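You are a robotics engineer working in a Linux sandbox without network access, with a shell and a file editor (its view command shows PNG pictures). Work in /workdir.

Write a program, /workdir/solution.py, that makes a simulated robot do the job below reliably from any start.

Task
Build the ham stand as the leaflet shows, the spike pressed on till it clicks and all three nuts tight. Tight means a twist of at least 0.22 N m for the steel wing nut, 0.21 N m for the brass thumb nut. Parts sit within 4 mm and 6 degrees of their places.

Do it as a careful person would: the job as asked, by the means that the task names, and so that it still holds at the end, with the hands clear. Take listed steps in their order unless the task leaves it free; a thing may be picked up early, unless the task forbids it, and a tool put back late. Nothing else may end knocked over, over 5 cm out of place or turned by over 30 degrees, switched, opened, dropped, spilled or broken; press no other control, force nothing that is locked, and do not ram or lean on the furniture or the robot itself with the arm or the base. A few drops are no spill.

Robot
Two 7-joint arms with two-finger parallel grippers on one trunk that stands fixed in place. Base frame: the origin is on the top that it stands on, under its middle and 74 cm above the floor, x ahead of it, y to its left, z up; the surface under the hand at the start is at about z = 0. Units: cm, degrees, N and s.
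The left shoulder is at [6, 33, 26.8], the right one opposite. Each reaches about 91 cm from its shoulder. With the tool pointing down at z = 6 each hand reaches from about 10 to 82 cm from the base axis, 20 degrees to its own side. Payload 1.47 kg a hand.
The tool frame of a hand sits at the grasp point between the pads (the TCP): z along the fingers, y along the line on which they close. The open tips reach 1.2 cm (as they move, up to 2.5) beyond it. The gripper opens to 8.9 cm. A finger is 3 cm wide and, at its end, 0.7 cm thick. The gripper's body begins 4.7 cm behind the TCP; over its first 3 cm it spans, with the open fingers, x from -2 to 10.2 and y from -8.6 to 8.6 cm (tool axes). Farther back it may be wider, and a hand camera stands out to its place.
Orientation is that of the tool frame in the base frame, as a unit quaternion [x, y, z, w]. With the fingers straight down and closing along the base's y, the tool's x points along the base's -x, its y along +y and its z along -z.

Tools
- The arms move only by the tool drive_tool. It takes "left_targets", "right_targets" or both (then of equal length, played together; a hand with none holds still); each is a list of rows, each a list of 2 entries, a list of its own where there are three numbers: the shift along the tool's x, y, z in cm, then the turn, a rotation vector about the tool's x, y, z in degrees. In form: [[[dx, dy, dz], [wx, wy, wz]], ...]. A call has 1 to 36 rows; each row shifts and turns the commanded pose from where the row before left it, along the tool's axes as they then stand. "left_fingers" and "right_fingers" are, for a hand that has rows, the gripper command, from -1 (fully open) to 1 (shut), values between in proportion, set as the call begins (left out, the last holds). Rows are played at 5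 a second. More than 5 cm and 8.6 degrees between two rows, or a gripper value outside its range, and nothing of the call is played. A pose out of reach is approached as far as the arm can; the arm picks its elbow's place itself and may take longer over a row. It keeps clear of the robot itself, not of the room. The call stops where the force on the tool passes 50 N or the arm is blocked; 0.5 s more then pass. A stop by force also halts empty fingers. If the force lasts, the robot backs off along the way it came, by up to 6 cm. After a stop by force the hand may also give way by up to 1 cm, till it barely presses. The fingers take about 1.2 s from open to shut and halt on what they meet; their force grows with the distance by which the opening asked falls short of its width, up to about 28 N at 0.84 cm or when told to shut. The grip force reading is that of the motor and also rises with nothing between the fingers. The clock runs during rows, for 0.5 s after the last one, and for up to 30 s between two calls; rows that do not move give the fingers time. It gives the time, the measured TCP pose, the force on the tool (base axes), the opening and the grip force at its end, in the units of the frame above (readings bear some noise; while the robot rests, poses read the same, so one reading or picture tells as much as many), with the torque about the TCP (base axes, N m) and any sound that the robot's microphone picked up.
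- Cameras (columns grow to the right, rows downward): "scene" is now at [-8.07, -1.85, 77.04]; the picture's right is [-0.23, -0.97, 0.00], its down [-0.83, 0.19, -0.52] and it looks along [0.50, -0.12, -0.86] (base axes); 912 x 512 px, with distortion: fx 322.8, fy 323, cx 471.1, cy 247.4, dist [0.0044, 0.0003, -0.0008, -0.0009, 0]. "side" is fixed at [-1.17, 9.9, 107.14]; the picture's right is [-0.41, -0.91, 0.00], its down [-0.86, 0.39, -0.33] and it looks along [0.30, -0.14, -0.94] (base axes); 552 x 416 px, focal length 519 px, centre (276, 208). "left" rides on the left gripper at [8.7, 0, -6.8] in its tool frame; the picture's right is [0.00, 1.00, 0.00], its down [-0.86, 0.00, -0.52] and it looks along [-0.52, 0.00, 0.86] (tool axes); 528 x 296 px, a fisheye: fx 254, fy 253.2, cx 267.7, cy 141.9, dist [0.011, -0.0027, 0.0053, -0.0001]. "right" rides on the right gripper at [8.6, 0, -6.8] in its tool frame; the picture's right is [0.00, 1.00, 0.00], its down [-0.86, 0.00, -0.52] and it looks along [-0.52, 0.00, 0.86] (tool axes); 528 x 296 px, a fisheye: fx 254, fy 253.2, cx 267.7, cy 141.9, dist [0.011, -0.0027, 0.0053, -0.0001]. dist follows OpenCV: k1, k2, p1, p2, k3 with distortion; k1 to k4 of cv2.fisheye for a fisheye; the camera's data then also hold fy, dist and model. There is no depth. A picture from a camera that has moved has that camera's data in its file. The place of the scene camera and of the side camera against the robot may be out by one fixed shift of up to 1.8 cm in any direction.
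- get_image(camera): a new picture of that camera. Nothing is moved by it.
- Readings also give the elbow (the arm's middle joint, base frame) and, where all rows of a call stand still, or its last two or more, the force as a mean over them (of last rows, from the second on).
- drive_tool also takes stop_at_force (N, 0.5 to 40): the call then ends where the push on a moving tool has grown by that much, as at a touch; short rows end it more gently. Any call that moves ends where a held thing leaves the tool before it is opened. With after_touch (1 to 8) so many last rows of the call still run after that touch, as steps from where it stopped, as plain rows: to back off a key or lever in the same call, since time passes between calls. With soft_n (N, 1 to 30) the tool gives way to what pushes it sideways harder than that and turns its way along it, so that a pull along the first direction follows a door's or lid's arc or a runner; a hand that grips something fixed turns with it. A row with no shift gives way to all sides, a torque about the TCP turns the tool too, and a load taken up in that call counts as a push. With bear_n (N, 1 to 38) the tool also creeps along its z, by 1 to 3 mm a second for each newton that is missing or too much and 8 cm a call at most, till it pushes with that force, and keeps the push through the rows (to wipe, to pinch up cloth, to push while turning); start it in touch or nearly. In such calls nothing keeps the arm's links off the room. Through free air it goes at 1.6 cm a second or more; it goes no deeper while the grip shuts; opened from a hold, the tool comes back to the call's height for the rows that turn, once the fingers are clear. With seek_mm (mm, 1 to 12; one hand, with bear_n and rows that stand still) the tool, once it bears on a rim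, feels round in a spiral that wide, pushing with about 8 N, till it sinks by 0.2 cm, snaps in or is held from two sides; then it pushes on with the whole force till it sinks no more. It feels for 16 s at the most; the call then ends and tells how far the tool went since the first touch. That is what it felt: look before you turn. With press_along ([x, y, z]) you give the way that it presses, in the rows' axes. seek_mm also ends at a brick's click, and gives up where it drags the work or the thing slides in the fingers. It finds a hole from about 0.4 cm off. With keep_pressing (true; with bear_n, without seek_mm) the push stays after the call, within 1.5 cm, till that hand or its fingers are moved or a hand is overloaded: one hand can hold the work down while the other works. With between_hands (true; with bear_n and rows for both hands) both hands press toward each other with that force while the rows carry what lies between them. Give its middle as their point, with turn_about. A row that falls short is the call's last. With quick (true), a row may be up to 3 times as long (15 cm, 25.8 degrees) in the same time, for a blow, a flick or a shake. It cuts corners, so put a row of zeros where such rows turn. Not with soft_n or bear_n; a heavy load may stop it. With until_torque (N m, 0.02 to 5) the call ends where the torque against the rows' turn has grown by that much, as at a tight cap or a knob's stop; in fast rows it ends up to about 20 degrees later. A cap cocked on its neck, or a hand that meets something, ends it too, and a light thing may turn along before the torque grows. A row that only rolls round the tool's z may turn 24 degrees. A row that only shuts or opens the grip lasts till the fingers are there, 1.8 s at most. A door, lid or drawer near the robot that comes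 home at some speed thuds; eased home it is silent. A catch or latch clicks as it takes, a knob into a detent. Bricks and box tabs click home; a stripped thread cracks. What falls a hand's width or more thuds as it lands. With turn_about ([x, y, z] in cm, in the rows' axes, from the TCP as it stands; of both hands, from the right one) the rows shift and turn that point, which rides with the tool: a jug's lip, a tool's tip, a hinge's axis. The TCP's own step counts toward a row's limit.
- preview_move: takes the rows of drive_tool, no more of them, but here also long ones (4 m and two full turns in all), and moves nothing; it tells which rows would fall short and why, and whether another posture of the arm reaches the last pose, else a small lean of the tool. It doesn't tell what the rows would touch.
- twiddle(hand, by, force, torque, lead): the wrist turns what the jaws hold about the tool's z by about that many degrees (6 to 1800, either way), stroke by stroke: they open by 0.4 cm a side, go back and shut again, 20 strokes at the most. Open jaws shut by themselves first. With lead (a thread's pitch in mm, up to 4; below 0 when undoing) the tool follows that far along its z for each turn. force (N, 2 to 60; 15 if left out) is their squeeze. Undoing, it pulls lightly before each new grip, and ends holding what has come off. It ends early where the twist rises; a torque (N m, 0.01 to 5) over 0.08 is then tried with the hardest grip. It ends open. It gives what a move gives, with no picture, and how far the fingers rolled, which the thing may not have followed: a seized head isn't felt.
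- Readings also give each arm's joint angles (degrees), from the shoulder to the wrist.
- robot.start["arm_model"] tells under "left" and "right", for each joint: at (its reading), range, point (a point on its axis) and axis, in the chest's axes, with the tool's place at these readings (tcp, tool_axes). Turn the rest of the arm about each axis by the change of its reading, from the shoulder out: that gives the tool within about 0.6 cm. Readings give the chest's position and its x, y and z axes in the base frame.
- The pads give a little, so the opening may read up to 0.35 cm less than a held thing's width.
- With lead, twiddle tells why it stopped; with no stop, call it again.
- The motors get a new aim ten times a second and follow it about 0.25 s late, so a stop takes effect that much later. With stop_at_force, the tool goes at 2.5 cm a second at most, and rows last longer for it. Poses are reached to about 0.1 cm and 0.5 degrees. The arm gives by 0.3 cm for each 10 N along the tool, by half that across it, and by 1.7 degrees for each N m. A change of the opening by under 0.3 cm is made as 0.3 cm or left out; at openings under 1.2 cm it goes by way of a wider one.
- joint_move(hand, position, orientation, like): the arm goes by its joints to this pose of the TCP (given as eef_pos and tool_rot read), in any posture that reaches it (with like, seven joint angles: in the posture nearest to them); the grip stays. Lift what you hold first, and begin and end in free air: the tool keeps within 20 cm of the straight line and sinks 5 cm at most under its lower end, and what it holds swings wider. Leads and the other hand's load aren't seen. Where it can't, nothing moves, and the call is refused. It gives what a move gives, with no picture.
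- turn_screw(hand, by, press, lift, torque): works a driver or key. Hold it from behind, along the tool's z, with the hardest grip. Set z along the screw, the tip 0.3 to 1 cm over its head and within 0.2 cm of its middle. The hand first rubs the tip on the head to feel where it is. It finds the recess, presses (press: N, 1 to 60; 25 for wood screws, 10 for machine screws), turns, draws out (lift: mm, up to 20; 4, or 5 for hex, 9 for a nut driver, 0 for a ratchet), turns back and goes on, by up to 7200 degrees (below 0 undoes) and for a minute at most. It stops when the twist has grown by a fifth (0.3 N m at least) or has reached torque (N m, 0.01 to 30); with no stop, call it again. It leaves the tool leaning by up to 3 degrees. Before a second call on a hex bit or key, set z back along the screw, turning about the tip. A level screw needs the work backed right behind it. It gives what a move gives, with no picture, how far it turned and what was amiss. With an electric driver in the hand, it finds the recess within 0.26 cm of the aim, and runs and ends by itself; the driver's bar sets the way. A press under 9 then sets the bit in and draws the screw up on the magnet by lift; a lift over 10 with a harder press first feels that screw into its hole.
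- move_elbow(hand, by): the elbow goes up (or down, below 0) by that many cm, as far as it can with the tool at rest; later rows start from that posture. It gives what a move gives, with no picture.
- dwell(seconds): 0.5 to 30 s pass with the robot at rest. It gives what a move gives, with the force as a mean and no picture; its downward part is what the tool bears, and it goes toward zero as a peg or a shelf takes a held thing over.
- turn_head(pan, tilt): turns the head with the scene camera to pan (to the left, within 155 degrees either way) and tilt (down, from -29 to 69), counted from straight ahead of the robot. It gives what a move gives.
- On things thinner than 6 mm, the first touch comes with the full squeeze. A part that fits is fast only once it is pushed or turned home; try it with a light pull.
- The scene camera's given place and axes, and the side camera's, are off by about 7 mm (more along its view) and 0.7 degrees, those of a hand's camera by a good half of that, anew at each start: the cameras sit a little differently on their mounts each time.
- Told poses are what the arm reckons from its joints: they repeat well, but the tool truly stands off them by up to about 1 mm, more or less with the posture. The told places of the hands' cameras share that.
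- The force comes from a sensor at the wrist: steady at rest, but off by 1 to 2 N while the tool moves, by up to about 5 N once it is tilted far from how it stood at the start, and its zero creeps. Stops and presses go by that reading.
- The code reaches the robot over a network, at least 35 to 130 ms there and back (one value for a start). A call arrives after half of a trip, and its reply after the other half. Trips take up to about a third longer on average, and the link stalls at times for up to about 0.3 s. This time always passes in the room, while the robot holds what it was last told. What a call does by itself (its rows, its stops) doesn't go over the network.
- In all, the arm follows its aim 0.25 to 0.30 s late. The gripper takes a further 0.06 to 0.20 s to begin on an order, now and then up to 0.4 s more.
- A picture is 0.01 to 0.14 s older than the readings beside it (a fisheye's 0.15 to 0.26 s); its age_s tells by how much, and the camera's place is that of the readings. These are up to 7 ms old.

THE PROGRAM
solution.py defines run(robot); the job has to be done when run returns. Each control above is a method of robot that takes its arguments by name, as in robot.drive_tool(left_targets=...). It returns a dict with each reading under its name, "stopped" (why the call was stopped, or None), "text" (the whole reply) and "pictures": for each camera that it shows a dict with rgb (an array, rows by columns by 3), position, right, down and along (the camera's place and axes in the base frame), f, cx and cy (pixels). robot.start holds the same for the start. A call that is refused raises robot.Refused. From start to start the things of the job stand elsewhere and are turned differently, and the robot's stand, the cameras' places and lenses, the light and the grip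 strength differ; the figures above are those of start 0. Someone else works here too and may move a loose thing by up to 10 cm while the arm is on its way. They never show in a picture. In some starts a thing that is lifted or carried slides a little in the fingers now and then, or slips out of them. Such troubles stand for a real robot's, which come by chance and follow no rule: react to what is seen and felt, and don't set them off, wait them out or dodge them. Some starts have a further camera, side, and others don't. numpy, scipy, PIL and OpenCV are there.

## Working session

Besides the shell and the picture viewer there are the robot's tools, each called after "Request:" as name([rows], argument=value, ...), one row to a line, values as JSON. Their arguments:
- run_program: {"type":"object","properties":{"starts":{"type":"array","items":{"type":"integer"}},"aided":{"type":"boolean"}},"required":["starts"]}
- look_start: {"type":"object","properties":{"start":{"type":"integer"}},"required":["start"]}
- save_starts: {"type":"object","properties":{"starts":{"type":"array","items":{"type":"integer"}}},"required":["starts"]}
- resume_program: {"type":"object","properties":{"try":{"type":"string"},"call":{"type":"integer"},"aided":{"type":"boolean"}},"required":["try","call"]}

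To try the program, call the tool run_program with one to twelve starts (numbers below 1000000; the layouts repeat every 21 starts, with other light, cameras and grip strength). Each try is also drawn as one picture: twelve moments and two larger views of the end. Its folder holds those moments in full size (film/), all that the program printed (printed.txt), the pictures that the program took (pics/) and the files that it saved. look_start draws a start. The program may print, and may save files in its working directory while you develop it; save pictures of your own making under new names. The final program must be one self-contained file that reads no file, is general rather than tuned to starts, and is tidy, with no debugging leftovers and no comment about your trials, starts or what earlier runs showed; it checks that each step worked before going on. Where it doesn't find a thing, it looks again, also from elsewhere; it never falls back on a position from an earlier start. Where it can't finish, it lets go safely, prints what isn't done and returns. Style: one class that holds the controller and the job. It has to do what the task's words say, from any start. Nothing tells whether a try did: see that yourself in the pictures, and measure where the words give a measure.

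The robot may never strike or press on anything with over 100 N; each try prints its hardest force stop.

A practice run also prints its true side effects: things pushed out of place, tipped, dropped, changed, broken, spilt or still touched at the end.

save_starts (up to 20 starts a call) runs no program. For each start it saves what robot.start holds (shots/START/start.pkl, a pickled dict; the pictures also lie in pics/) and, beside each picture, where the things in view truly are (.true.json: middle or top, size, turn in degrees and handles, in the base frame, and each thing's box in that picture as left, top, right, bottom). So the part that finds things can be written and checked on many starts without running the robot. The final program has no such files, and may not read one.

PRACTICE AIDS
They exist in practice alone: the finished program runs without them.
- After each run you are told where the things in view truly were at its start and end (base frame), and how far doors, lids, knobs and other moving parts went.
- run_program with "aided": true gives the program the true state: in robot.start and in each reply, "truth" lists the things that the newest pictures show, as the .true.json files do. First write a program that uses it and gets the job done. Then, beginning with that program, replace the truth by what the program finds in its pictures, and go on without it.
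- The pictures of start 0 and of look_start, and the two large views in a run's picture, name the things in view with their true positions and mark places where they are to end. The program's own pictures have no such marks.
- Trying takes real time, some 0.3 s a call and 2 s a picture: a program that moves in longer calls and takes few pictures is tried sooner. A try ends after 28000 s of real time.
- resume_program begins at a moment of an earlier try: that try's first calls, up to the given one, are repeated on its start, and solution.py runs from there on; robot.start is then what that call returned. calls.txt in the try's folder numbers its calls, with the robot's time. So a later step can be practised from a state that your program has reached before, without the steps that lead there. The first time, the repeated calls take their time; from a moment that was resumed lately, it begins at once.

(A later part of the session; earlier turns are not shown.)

```bash
cd /workdir; ls; ls src dev; wc -l src/*; cat dev/mk.sh
```

```text
dev
pics
runs
shots
solution.py
src
start0
tmp
dev:
base.py
cal1.py
cal2.py
carve.py
col.py
devbase.py
e1.py
e2.py
e3.py
e4.py
e5.py
e6.py
ed.py
fit1.py
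fit2.py
head_tmp.py
lg.py
lib.py
meas.py
mk.sh
mont.py
off.py
ov.py
par.sh
par2.sh
pk.py
rect.py
t1.py
t10.py
t11.py
t12.py
t13.py
t14.py
t15.py
t16.py
t17.py
t18.py
t19.py
t2.py
t20.py
t21.py
t22.py
t23.py
t24.py
t25.py
t26.py
t3.py
t4.py
t5.py
t6.py
t7.py
t8.py
t9.py
x1.py
x2.py
x3.py

src:
a_geom.py
b_robot.py
c2_pictures.py
c3_head.py
c_parts.py
d_arm.py
e_vision.py
f_plan.py
g_track.py
h_job.py
i_main.py
   192 src/a_geom.py
    80 src/b_robot.py
    62 src/c2_pictures.py
    23 src/c3_head.py
   205 src/c_parts.py
   393 src/d_arm.py
   292 src/e_vision.py
   186 src/f_plan.py
   245 src/g_track.py
   337 src/h_job.py
     4 src/i_main.py
  2019 total
cd /workdir; F="src/a_geom.py src/b_robot.py src/c_parts.py src/c2_pictures.py src/c3_head.py src/d_arm.py src/e_vision.py src/f_plan.py src/g_track.py src/h_job.py"
if [ -n "$1" ]; then cat $F dev/devbase.py dev/$1 > solution.py; else cat $F src/i_main.py | grep -v '# DBG$' > solution.py; fi
python3 -c "import ast;ast.parse(open('solution.py').read())"; python3 -m pyflakes solution.py 2>/dev/null | head
```

```bash
cd /workdir; cat src/a_geom.py src/b_robot.py src/c_parts.py
```

```text
"""Builds the ham stand with two arms. Lengths are in cm, angles in degrees, forces in N."""
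from contextlib import suppress
from types import SimpleNamespace as Record

import cv2
import numpy as np
from scipy.sparse.csgraph import dijkstra
from scipy.spatial import ConvexHull
from scipy.spatial.transform import Rotation

X, Y, Z = np.eye(3)


def unit(vectors):
    vectors = np.asarray(vectors, float)
    return vectors / (np.linalg.norm(vectors, axis=-1, keepdims=True) + 1e-12)


def pose(at=(0, 0, 0), axes=None):
    matrix = np.eye(4)
    matrix[:3, 3] = at
    if axes is not None:
        matrix[:3, :3] = axes
    return matrix


def shift(x=0.0, y=0.0, z=0.0):
    return pose((x, y, z))


def turn(axis, degrees):
    return pose(axes=Rotation.from_rotvec(unit(axis) * degrees, degrees=True).as_matrix())


def inverse(matrix):
    return np.linalg.inv(matrix)


def upended(up):
    """The turn that points this direction of a frame straight up."""
    axis = np.cross(up, Z)
    return turn(axis if axis.any() else Y, tilt(unit(up)))


def tilt(directions):
    """The angle between each unit vector and straight up."""
    return np.degrees(np.arccos(np.clip(directions[..., 2], -1, 1)))


def carry(matrix, points):
    """Points of a frame, expressed in the frame that the pose (or each of many) is given in."""
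    return points @ np.swapaxes(matrix[..., :3, :3], -1, -2) + matrix[..., None, :3, 3]


def turn_between(first, second):
    """Rotation vector from one pose to another, in the first one's axes."""
    return Rotation.from_matrix(first[:3, :3].T @ second[:3, :3]).as_rotvec(degrees=True)


def gap_between(first, second):
    """Distance and angle between two poses."""
    return (np.linalg.norm(first[:3, 3] - second[:3, 3]),
            np.linalg.norm(turn_between(first, second)))


def nudged(matrix, step):
    """Poses shifted by step[:3] and turned about their own origins by step[3:] (radians)."""
    moved = matrix.copy()
    moved[..., :3, :3] = Rotation.from_rotvec(step[..., 3:]).as_matrix() @ matrix[..., :3, :3]
    moved[..., :3, 3] += step[..., :3]
    return moved


def solid(corners, odd=False):
    """A convex body with its faces and edges; an odd one is not of its thing's main colour."""
    corners = np.array(corners, float).reshape(-1, 3)
    hull = ConvexHull(corners)
    edges = []
    for face, others in enumerate(hull.neighbors):
        for k, other in enumerate(others):
            first, second = hull.equations[face, :3], hull.equations[other, :3]
            if other > face and first @ second < 0.9999:
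                start, end = corners[np.delete(hull.simplices[face], k)]
                edges.append((start, end, first, second))
    return Record(corners=corners[hull.vertices], edges=edges, odd=odd,
                  triangles=corners[hull.simplices], normals=hull.equations[:, :3],
                  planes=np.unique(hull.equations.round(5), axis=0))


def box(xs, ys, zs, odd=False):
    return solid([(x, y, z) for x in xs for y in ys for z in zs], odd)


def slab(outline, axis, ends, odd=False):
    """A flat outline, drawn out along the axis with this index."""
    return solid([np.insert(np.array(point, float), axis, end)
                  for point in outline for end in ends], odd)


def circle(radius, z, x=0.0, y=0.0, sides=24):
    angles = np.arange(sides) * 2 * np.pi / sides
    return np.c_[x + radius * np.cos(angles), y + radius * np.sin(angles), np.full(sides, z)]


def lathe(profile, odd=False, x=0.0, y=0.0, sides=24):
    return solid([circle(radius, z, x, y, sides) for radius, z in profile], odd)


def rectangle(x, length, width, z, bevel=0.0):
    a, b = length / 2, width / 2
    quarter = [(a - bevel + bevel * np.cos(t), b - bevel + bevel * np.sin(t))
               for t in np.linspace(0, np.pi / 2, 5 if bevel else 1)]
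    half = quarter + [(-u, v) for u, v in quarter[::-1]]
    return np.array([(x + u, v, z) for u, v in half + [(-u, -v) for u, v in half]])


def depth_in(body, points):
    """How deep points lie in a convex body; negative outside, and then at most their distance."""
    return -(points @ body.planes[:, :3].T + body.planes[:, 3]).max(axis=-1)


def free_shares(model, eye, points, margin):
    """How much of the way from an eye to each point lies before the model, grown by a margin."""
    rays = points - eye
    nearest = np.clip(rays @ (model.middle - eye) / (rays ** 2).sum(axis=1), 0, 1)
    near = np.flatnonzero(np.linalg.norm(eye + nearest[:, None] * rays - model.middle, axis=1)
                          < model.radius + 2 * abs(margin))
    shares = np.ones(len(points))
    for body in model.solids if len(near) else ():
        outside = body.planes[:, :3] @ eye + body.planes[:, 3] - margin
        closing = -rays[near] @ body.planes[:, :3].T + 1e-12
        crossing = outside / closing
        enters = np.where(closing > 0, crossing, 0).max(axis=1, initial=0)
        leaves = np.where(closing < 0, crossing, 1).min(axis=1, initial=1)
        shares[near] = np.minimum(shares[near], np.where(enters < leaves, enters, 1))
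    return shares


def shadowed(model, eye, points, margin):
    """Which points the model hides from an eye; all in the model's frame."""
    return free_shares(model, eye, points, margin) < 1


def edge_points(solids, rims, spacing):
    """Rows of point, direction, the two faces' normals and sharpness, along all open edges."""
    lines = [(*edge, body) for body in solids for edge in body.edges]
    for points, normal in rims:
        lines += [(a, b, normal, normal, None) for a, b in zip(points, np.roll(points, 1, axis=0))]
    rows = []
    for start, end, first, second, body in lines:
        count = max(1, round(np.linalg.norm(end - start) / spacing))
        points = start + np.outer((np.arange(count) + 0.5) / count, end - start)
        keep = np.ones(count, bool)
        for face, other in ((first, second), (second, first)) if body else ():
            beyond = points + 0.04 * unit(other - face * (face @ other)) - 0.02 * face
            for neighbour in solids:
                if neighbour is not body:
                    keep &= depth_in(neighbour, beyond) < 0
        sharp = body is None or first @ second < 0.8
        rows += [np.r_[point, unit(end - start), first, second, sharp] for point in points[keep]]
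    return np.array(rows)


def skin_points(solids, count=260):
    """Points spread over the faces of the bodies that have the thing's own colour, and normals."""
    own = [body for body in solids if not body.odd]
    triangles = np.vstack([body.triangles for body in own])
    normals = np.vstack([body.normals for body in own])
    sides = triangles[:, 1:] - triangles[:, :1]
    areas = np.cumsum(np.linalg.norm(np.cross(sides[:, 0], sides[:, 1]), axis=1))
    chosen = np.searchsorted(areas, (np.arange(count) + 0.5) / count * areas[-1])
    shares = np.arange(count)[:, None] * (0.7549, 0.5698) % 1
    shares = np.where(shares.sum(axis=1, keepdims=True) > 1, 1 - shares, shares)
    return triangles[chosen, 0] + (shares[..., None] * sides[chosen]).sum(axis=1), normals[chosen]


def shape(solids, rims=(), spacing=0.2, blunt=False):
    """A thing's model: convex bodies, and points on their faces, edges and the rims of holes.

    A rim is a closed line and the normal of the face that it lies in. Blunt edges show only where
    they hide something.
    """
    rows = edge_points(solids, rims, spacing)
    skin, facing = skin_points(solids)
    corners = np.vstack([body.corners for body in solids])
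    middle = (corners.min(axis=0) + corners.max(axis=0)) / 2
    _, sparse = np.unique(np.floor(rows[:, :3] / 0.6), axis=0, return_index=True)
    radius = np.linalg.norm(corners - middle, axis=1).max()
    odd = Record(solids=[body for body in solids if body.odd], middle=middle, radius=radius)
    return Record(solids=solids, corners=corners, middle=middle, radius=radius, odd=odd, skin=skin,
                  facing=facing, points=rows[:, :3], tangents=rows[:, 3:6], probes=rows[sparse, :3],
                  normals=rows[:, 6:12].reshape(-1, 2, 3), sharp=rows[:, 12] > blunt)
HANDS = ("left", "right")
DOWN = turn(Y, 180)
OPEN = 8.89
STILL = [[0, 0, 0], [0, 0, 0]]
EYE = np.array([8.65, 0.0, -6.8])
EYE_TILT = 31.0
PARKED = np.array([0, -25, 0, 100, 0, 105, 0.0])
SWIVELS = ((0, 0), (30, 0), (-30, 0), (60, 0), (-60, 0), (45, 1), (-45, 1), (70, 1), (-70, 1))
FINEST_TURN = 0.45
BERTH = 3.0
GUARD = 0.95
GAPE = 1.6
SWEEP = 5.0
HOVER = 7.0
LIFT = 5.0
MOUNT_SPREAD = (0.6, 0.6, 0.6, 0.012, 0.012, 0.012)
ANYHOW = (1, 1, 1, 12, 12, 12)
RESTING = (2, 2, 0.05, 0.2, 0.2, 20)
STANDING = (0.5, 0.5, 0.05, 0.1, 0.1, 1)
MORTISED = (0.1, 0.1, 0.04, 0.12, 0.12, 0.3)
SEATED = (0.1, 0.1, 0.2, 1, 1.5, 1)
HELD = (0.06, 0.04, 0.05, 0.3, 0.4, 0.3)
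SLID = (0.02, 0.04, 0.3, 0.3, 0.5, 0.3)
TWIST = 0.3
RETRIES = ((0, 0), (0, 0), (0.16, 0), (-0.16, 0), (0, 0.13), (0, -0.13), (0.32, 0), (-0.32, 0))
TABLE_AREA = ((-15, -105), (100, 105))

# Balls (link, x, y, z, radius) round the right arm as it points straight up, from its shoulder.
ARM_BALLS = np.array([
    (0, 0, 0, -24, 6.3), (0, -7, 0, -24, 3.5), (0, 0, 0, -17, 5.0), (1, 0, 0, -11, 5.0),
    (1, 0, 0, -5.5, 5.0), (1, 0, 0, 0, 5.4), (2, 0, 7.5, 0, 5.0), (2, 0, 7.5, 6, 5.0),
    (2, 0, 6, 11, 5.2), (2, 0, 1, 11, 5.4), (2, 0, 0, 17, 5.0), (3, 1, 0, 22, 5.0),
    (3, 5.25, 0, 29.3, 5.4), (4, 5.25, -6.5, 29.3, 4.8), (4, 1.5, -6.5, 34, 4.8),
    (4, -2.5, -4.5, 39, 4.8), (4, -2.5, 0, 40, 4.8), (4, -2.5, 0, 46, 4.6),
    (5, -2.5, -1, 51, 4.6), (5, -2.5, -5.5, 55, 4.0), (5, -2.5, -7, 59.5, 3.6),
    (5, -2.5, -6.5, 63.6, 4.0), (6, -2.5, 0, 63.6, 4.6), (6, -8.5, 0, 64.5, 5.0),
    (6, -10.1, 0, 70, 4.4)])
# Balls (x, y, z, radius) round the gripper in the tool frame, and round the trunk.
HAND_BALLS = np.array([
    (0, 0, -14.5, 4.6), (0, 2, -10.5, 3.9), (0, -2, -10.5, 3.9), (0, 2.6, -6.5, 3.3),
    (0, -2.6, -6.5, 3.3), (-4.2, 0, -10.2, 3.0), (5.5, 0, -11, 1.6), (9.5, 0, -8.5, 2.4)])
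TRUNK_BALLS = np.array([(0, 0, 2, 5.6), (1.5, 0, 6.5, 5.2), (-5, 0, 9, 5.0)]
                       + [(-2 - z / 10, 0, z, 3.6) for z in range(11, 80, 4)])


def viewpoint(target, heading, lean, distance):
    """The tool's pose whose camera looks at a target from so far off, leaning to this heading."""
    return (pose(target) @ turn(Z, heading) @ turn(Y, lean) @ shift(z=distance)
            @ turn(Z, 180) @ turn(Y, EYE_TILT) @ DOWN @ pose(-EYE))


def fingertip(width):
    """How far the tips reach beyond the TCP: the fingers swing on links."""
    return np.sqrt(5.5 ** 2 - (width / 2 - 0.9) ** 2) - 3.0


def finger_bodies(width):
    tip, inner = fingertip(width), width / 2
    bodies = [solid([(a * x, b * y, z) for x, y, z in ((2.9, 5.1, -4.7), (3.9, 4.7, -15.5))
                     for a in (1, -1) for b in (1, -1)])]
    for side in (1, -1):
        knuckle = [(1.6, inner + 0.1, tip - 4.1), (1.6, inner + 1.6, tip - 3.9),
                   (0.9, 5.1 + 0.4 * width, tip - 6.0), (0.9, 5.1 + 0.4 * width, tip - 8.0),
                   (1.6, inner * 0.6 + 0.4, -4.9)]
        bodies += [box((-1.55, 1.55), (side * inner, side * (inner + 0.7)), (tip - 4.1, tip)),
                   box((-1.3, 1.3), (side * (inner + 0.7), side * (inner + 1.35)),
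                       (tip - 4.1, tip - 1.25)),
                   solid([(s * x, side * y, z) for x, y, z in knuckle for s in (1, -1)])]
    return bodies


def fingers(width):
    return shape(finger_bodies(width), spacing=0.7)


def gripper(width):
    camera = [(7.7, -7.9), (10.2, -6.5), (11.5, -8.7), (9.0, -10.2)]
    stalk = [(3.5, -11.6), (8.2, -8.7), (8.8, -9.8), (3.5, -13.0)]
    return shape(finger_bodies(width) + [box((-6.1, -3), (-2.1, 2.1), (-12, -8.3)),
                 slab(camera, 1, (-1.6, 1.6)), slab(stalk, 1, (-0.6, 0.6))], spacing=0.7)


# The parts. Each has its origin under its middle, as it stands in the finished ham stand.
BOARD_TOP = 3.1
STUDS = (-16.5, -9.2)
RODS = (-4.3, 4.3)
MORTISE = 12.5
ALL_ROUND = np.vstack([circle(np.cos(angle), np.sin(angle), sides=int(20 * np.cos(angle)))
                       for angle in np.linspace(-1.41, 1.41, 10)])


def holds(point, axis, width, cost=0.0):
    """The tool's poses in a part's frame that shut the fingers on a point, and their costs."""
    axis = unit(axis)
    forward = unit(np.cross(axis, Z + 1e-6 * Y))
    tools, costs = [], []
    for side in (1, -1):
        square = pose(point, np.c_[side * forward, side * axis, np.cross(forward, axis)])
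        for angle in range(0, 360, 5):
            for depth, shallow in ((1.5, 0), (1.0, 0.3), (0.6, 0.7), (0.35, 1.5)):
                for aside in (0, 0.5, -0.5, 1, -1):
                    tools.append(square @ turn(Y, angle) @ shift(aside, 0, depth - fingertip(width)))
                    costs.append(cost + shallow + 1.2 * abs(aside))
    return Record(tools=np.array(tools), costs=np.array(costs), width=width)


def toppled(model, weight, ups):
    """For each direction of a model that is let go pointing up: the one that ends up on top."""
    arms = model.corners - weight
    for step in np.geomspace(0.08, 0.0005, 300):
        lowest = arms[(ups @ arms.T).argmin(axis=1)]
        ups = unit(ups + step * unit(lowest - ups * (lowest * ups).sum(axis=1, keepdims=True)))
    return ups


def on_table(model, turned):
    """The pose with this turn in which a model touches the table, its middle over the origin."""
    turned = pose(axes=turned[:3, :3])
    x, y, _ = carry(turned, model.middle[None])[0]
    return shift(-x, -y, -carry(turned, model.corners)[:, 2].min()) @ turned


def stances(model, weight):
    """Ways to let a part go on the table: the tilt in which it comes to rest, a cost, the pose."""
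    found = []
    for axis in (X, Y):
        poses = [on_table(model, turn(axis, angle)) for angle in range(0, 360, 5)]
        ups = np.array([at[2, :3] for at in poses])
        rests = toppled(model, weight, ups)
        tipping = np.degrees(np.arccos(np.clip((ups * rests).sum(axis=1), -1, 1)))
        for k, at in enumerate(poses):
            near = rests[(k + np.array([-2, 2])) % len(poses)]
            if tipping[k] < 1 or (near @ rests[k]).min() > 0.9:
                found.append((tilt(rests[k]), tipping[k] / 8, at))
    return found


def squared(part, at):
    """The same pose, named so that a spacer is right way up and a lying round part is unrolled."""
    if part is SPACER and at[2, 2] < 0:
        at = at @ pose(2 * part.shape.middle) @ turn(X, 180)
    if part.round and tilt(at[:3, 2]) > 5:
        at = at @ turn(Z, np.degrees(np.arctan2(at[2, 1], at[2, 0])))
    return at


def settled(part, at):
    """Where a part comes to rest when it is let go at this pose on the table."""
    corners = carry(at, part.shape.corners)
    foot = corners[corners[:, 2] < corners[:, 2].min() + 0.05].mean(axis=0)
    up = at[:3, :3] @ toppled(part.shape, part.weight, at[None, 2, :3])[0]
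    at = squared(part, pose(foot) @ upended(up) @ pose(-foot) @ at)
    return shift(z=-carry(at, part.shape.corners)[:, 2].min()) @ at


def aspects(model):
    """Points on a model and just off its edges, and which of them show from each way all round."""
    some = slice(None, None, len(model.points) // 200 + 1)
    margin = max(0.4, model.radius / 14)
    skin, halo = model.skin[::2], model.points[some] + margin * unit(model.normals[some].sum(axis=1))
    halo = halo[np.max([depth_in(body, halo) for body in model.solids], axis=0) < -margin / 2]
    eyes = model.middle + 60 * ALL_ROUND
    return Record(points=np.vstack([skin, halo]), facing=model.facing[::2].T,
                  shown=np.array([~shadowed(model, eye, skin, -0.03) for eye in eyes]),
                  clear=np.array([~shadowed(model, eye, 3 * halo - 2 * eye, margin / 3) for eye in eyes]))


def kind(name, colour, model, weight=None, turns=1, ups=(Z,), laid=1, alike=(), grips=(),
         entry=0.0, pitch=0.0):
    """A sort of part: its look, its centre of weight, its symmetry, and how it can be gripped.

    It looks the same in so many turns about z, and from afar much alike at some other angles. It
    can rest with any of the ups on top, and is laid out in one of the first few of these ways. A
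    grip is a point, the line on which the fingers close there, the width, and a cost. It meets
    what takes it at the height entry over its seat.
    """
    return Record(name=name, colour=colour, shape=model, weight=weight, round=turns > 10,
                  rests=np.array([on_table(model, upended(up)) for up in ups]), laid=laid,
                  alike=alike, entry=entry, pitch=pitch, grips=[holds(*grip) for grip in grips],
                  stances=stances(model, weight) if grips else [], aspects=aspects(model),
                  symmetries=np.array([turn(Z, 360 * k / turns) for k in range(turns)]))


def holes(radius, z, places):
    return [(circle(radius, z, x, y), Z) for x, y in places]


def mirrored(outline, axis, ends):
    return [slab([(side * y, z) for y, z in outline], axis, ends) for side in (1, -1)]


def tub(foot, rim, inside, floor):
    """The floor and the four walls between two rounded rectangles and a plain one inside."""
    walls = [solid([*np.roll(foot, -2 - 5 * k, axis=0)[:6], *np.roll(rim, -2 - 5 * k, axis=0)[:6],
                    *np.roll(inside, -k, axis=0)[:2]]) for k in range(4)]
    return walls + [solid([foot, foot + floor * Z])]


ROD_PLACES = [(0, y) for y in RODS]
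BOARD = kind("board", "wood", shape(
    [box(xs, (-7.5, 7.5), (0.32, BOARD_TOP)) for xs in ((-21, -5.75), (3.35, 21))]
    + [box((-5.75, 3.35), ys, (0.32, top))
       for ys, top in (((-7.5, -2.85), BOARD_TOP), ((-2.85, 2.85), 1.1), ((2.85, 7.5), BOARD_TOP))]
    + [box((-18, 18), (-5, 5), (0, 0.32), True)]
    + [lathe([(0.37, BOARD_TOP), (0.37, 4.2), (0.3, 4.4)], True, x, sides=12) for x in STUDS],
    [(rectangle(x, length, width, BOARD_TOP), Z) for x, length, width in (
        (MORTISE, 2.88, 6.88), (MORTISE - 4.24, 4.06, 1.66), (MORTISE + 4.24, 4.06, 1.66))], 0.3))
LEAFLET = kind("leaflet", "pale", shape(
    [slab([(-9.65, 0.1), (5.35, 26.5), (5.55, 26.4), (-9.4, 0)], 0, (-21, 21)),
     box((-21, 21), (-9.65, 9.65), (0, 0.2)),
     slab([(-9.4, 0), (3.0, 22.0), (9.65, 0)], 0, (-0.2, 0.2), True)], spacing=0.6))
CRADLE = kind("cradle", "black", shape(
    [box((-5.64, 5.64), (-2.19, 2.19), (0, 0.38))]
    + mirrored([(1.8, 0.37), (5.8, 4.58), (6.19, 4.2), (2.19, 0.0)], 0, (-5.64, -0.68)),
    holes(0.465, 0.38, [(-3.15, 0), (4.15, 0)])), (-1.9, 0, 1.5), entry=1.3,
    ups=(Z, -Z, X, (-0.55, 0, -0.83)),
    grips=[((-3.16, side * 4.1, 2.4), X, 4.96) for side in (1, -1)] + [((2, 0, 0.19), Y, 4.38, 3)])
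SPIKE = kind("spike", "steel", shape(
    [lathe([(0.8, 0), (0.8, 1.45), (0.14, 3.2)])], [(circle(0.41, 0), -Z)]), (0, 0, 1.22),
    turns=12, ups=(X, Z, (0.94, 0, -0.35)), entry=0.9,
    grips=[((0, 0, 0.95), Y, 1.6), ((0, 0, 1.6), Z, 3.2, 3)]
    + [((0, -side * 0.33, 1.6), (0, side, 1.73), 3.24, 5) for side in (1, -1)])
THUMB_NUT = kind("brass thumb nut", "brass", shape(
    [lathe([(1.61, 0.6), (1.61, 1.8)], sides=10), lathe([(0.88, 0), (0.88, 0.6)])],
    holes(0.4, 1.8, [(0, 0)])), (0, 0, 1.08),
    turns=10, ups=(Z, -Z, Y, (0, 0.67, 0.75)), entry=0.9, pitch=0.125,
    grips=[((0, 0, 1.3), Y, 3.06), ((0, 0, 0.8), Y, 3.06, 1)])
CUP = kind("drip cup", "red", shape(
    tub(rectangle(0, 8.4, 5.04, 0, 0.65), rectangle(0, 8.96, 5.34, 3.25, 0.65),
        rectangle(0, 8.2, 4.6, 3.25), 0.28), blunt=True), (0, 0, 1.22),
    turns=2, ups=(Z, -Z, (0, 1, 0.09), (1, 0, 0.09)), entry=2.0,
    grips=[((0, 0, 2.9), Y, 5.5), ((0, 0, 1.2), Y, 5.4, 2), ((2.5, 0, 1.7), Y, 5.45, 3),
           ((0, 2.2, 1.69), Z, 3.38, 3)])
UPRIGHT = kind("upright", "wood", shape(
    [box((-1.4, 1.4), (-3.4, 3.4), (0, 1.8)),
     slab([(-4.15, 1.8), (4.15, 1.8), (5.6, 16.7), (-5.6, 16.7)], 0, (-1.39, 1.39))]
    + [lathe(profile, True, y=y, sides=12) for y in RODS for profile in (
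        [(0.36, 16.7), (0.36, 22.45)], [(0.4, 22.45), (0.4, 24.1), (0.28, 24.3)])], spacing=0.3),
    (0, 0, 10.4), turns=2, ups=(Z, X, (0, 0.99, 0.1)), entry=1.8,
    grips=[((0, 0, 15.7), X, 2.8), ((0, 3.7, 11.5), X, 2.8, 4)])
FOOT = shift(-1.4) @ turn(X, 90)  # its z is the edge that the lying upright is raised about
ROD_GRIPS = [holds((0, y, 21.5), Y, 0.72) for y in RODS]
BRACE = kind("brace", "brown", shape(
    [slab([(-1.98, 1.5), (-1.76, 0), (1.76, 0), (1.98, 1.5)], 1, (-0.78, 0.78)),
     slab([(-2.79, 1.5), (-2.72, 9.1), (-1.6, 9.1), (2.77, 2.9), (2.57, 1.5)], 1,
          (-0.78, 0.78))]), (-0.52, 0, 3.85), ups=(Z, Y, -Y, X, (-0.82, 0, -0.58)), alike=(180,), entry=1.5,
    grips=[((-0.5, 0, 5.4), Y, 1.6), ((1.3, 0, 3.6), Y, 1.6), ((-1.2, 0, 3.2), Y, 1.6, 2),
           ((0, 0, 2.9), X, 5.56, 3)])
SADDLE = kind("saddle", "brown", shape(
    [box((-1.69, 1.69), (-5.78, 5.78), (0, 1.19))]
    + mirrored([(0.35, 1.19), (3.0, 1.19), (3.0, 2.98), (2.5, 2.98)], 0, (-1.69, 1.69)),
    holes(0.47, 1.19, ROD_PLACES)), (0, 0, 0.97), turns=2, ups=(Z, X, -Z), entry=7.6,
    grips=[((0, 0, 0.9), X, 3.4), ((0, 0, 2.5), Y, 6.0, 4)])
SPACER = kind("spacer", "steel", shape(
    [lathe([(0.9, 0), (0.9, 4.4)])], holes(0.425, 4.4, [(0, 0)]) + [(circle(0.425, 0), -Z)]),
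    (0, 0, 2.2), turns=12, ups=(Z, X), entry=6.4,
    grips=[((0, 0, 3.3), Y, 1.8), ((0, 0, 2.2), Z, 4.4, 5)])
BAR = kind("clamp bar", "steel", shape(
    [box((-1.41, 1.41), (-5.8, 5.8), (0.73, 1.5)), box((-1.1, 1.1), (-2.7, 2.7), (0, 0.73), True)],
    holes(0.455, 1.5, ROD_PLACES)), (0, 0, 1.08),
    turns=2, ups=(Z, -Z, X, (0.92, 0, 0.39)), entry=2.0,
    grips=[((0, 0, 1.1), X, 2.8), ((0, 0, 0.6), X, 2.8, 4), ((0.6, 0, 0.75), Z, 1.5, 4)])
WING_NUT = kind("wing nut", "steel", shape(
    [lathe([(0.86, 0), (0.86, 1.31)])]
    + mirrored([(0.7, 0.31), (1.52, 0.65), (2.09, 1.53), (1.89, 2.39), (1.27, 2.26), (0.7, 1.31)],
               0, (-0.2, 0.2)),
    holes(0.42, 1.31, [(0, 0)]) + [(circle(0.43, 0), -Z)], 0.15), (0, 0, 0.89),
    turns=2, ups=(X, (0.95, 0.32, 0), (0.95, -0.32, 0), Z, -Z, (0.85, 0, -0.52)), laid=3,
    alike=(19, -19), entry=1.2, pitch=0.125,
    grips=[((0, 0, 0.9), X, 1.72), ((0, 0, 1.53), Y, 4.18), ((0, 0, 1.16), Z, 2.33, 2)]
    + [((0, side * 0.4, 1.3), (0, side, 1), 3.64, 4) for side in (1, -1)])

# The leaflet's steps: the part, the part that takes it, and its seat in that one's frame.
STEPS = [
    (CRADLE, BOARD, shift(-13.35, 0, BOARD_TOP)),
    (SPIKE, BOARD, shift(STUDS[0], 0, BOARD_TOP + 0.4)),
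    (THUMB_NUT, BOARD, shift(STUDS[1], 0, BOARD_TOP + 0.4)),
    (CUP, BOARD, shift(-1.2, 0, BOARD_TOP - CUP.entry)),
    (UPRIGHT, BOARD, shift(MORTISE, 0, BOARD_TOP - UPRIGHT.entry)),
    (BRACE, BOARD, shift(MORTISE - 4.33, 0, BOARD_TOP - BRACE.entry) @ turn(Z, 180)),
    (BRACE, BOARD, shift(MORTISE + 4.33, 0, BOARD_TOP - BRACE.entry)),
    (SADDLE, UPRIGHT, shift(z=16.76)),
    *[(SPACER, UPRIGHT, shift(0, y, 18.0)) for y in RODS],
    (BAR, UPRIGHT, shift(z=21.67)),
    *[(WING_NUT, UPRIGHT, shift(0, y, 23.17)) for y in RODS]]
```

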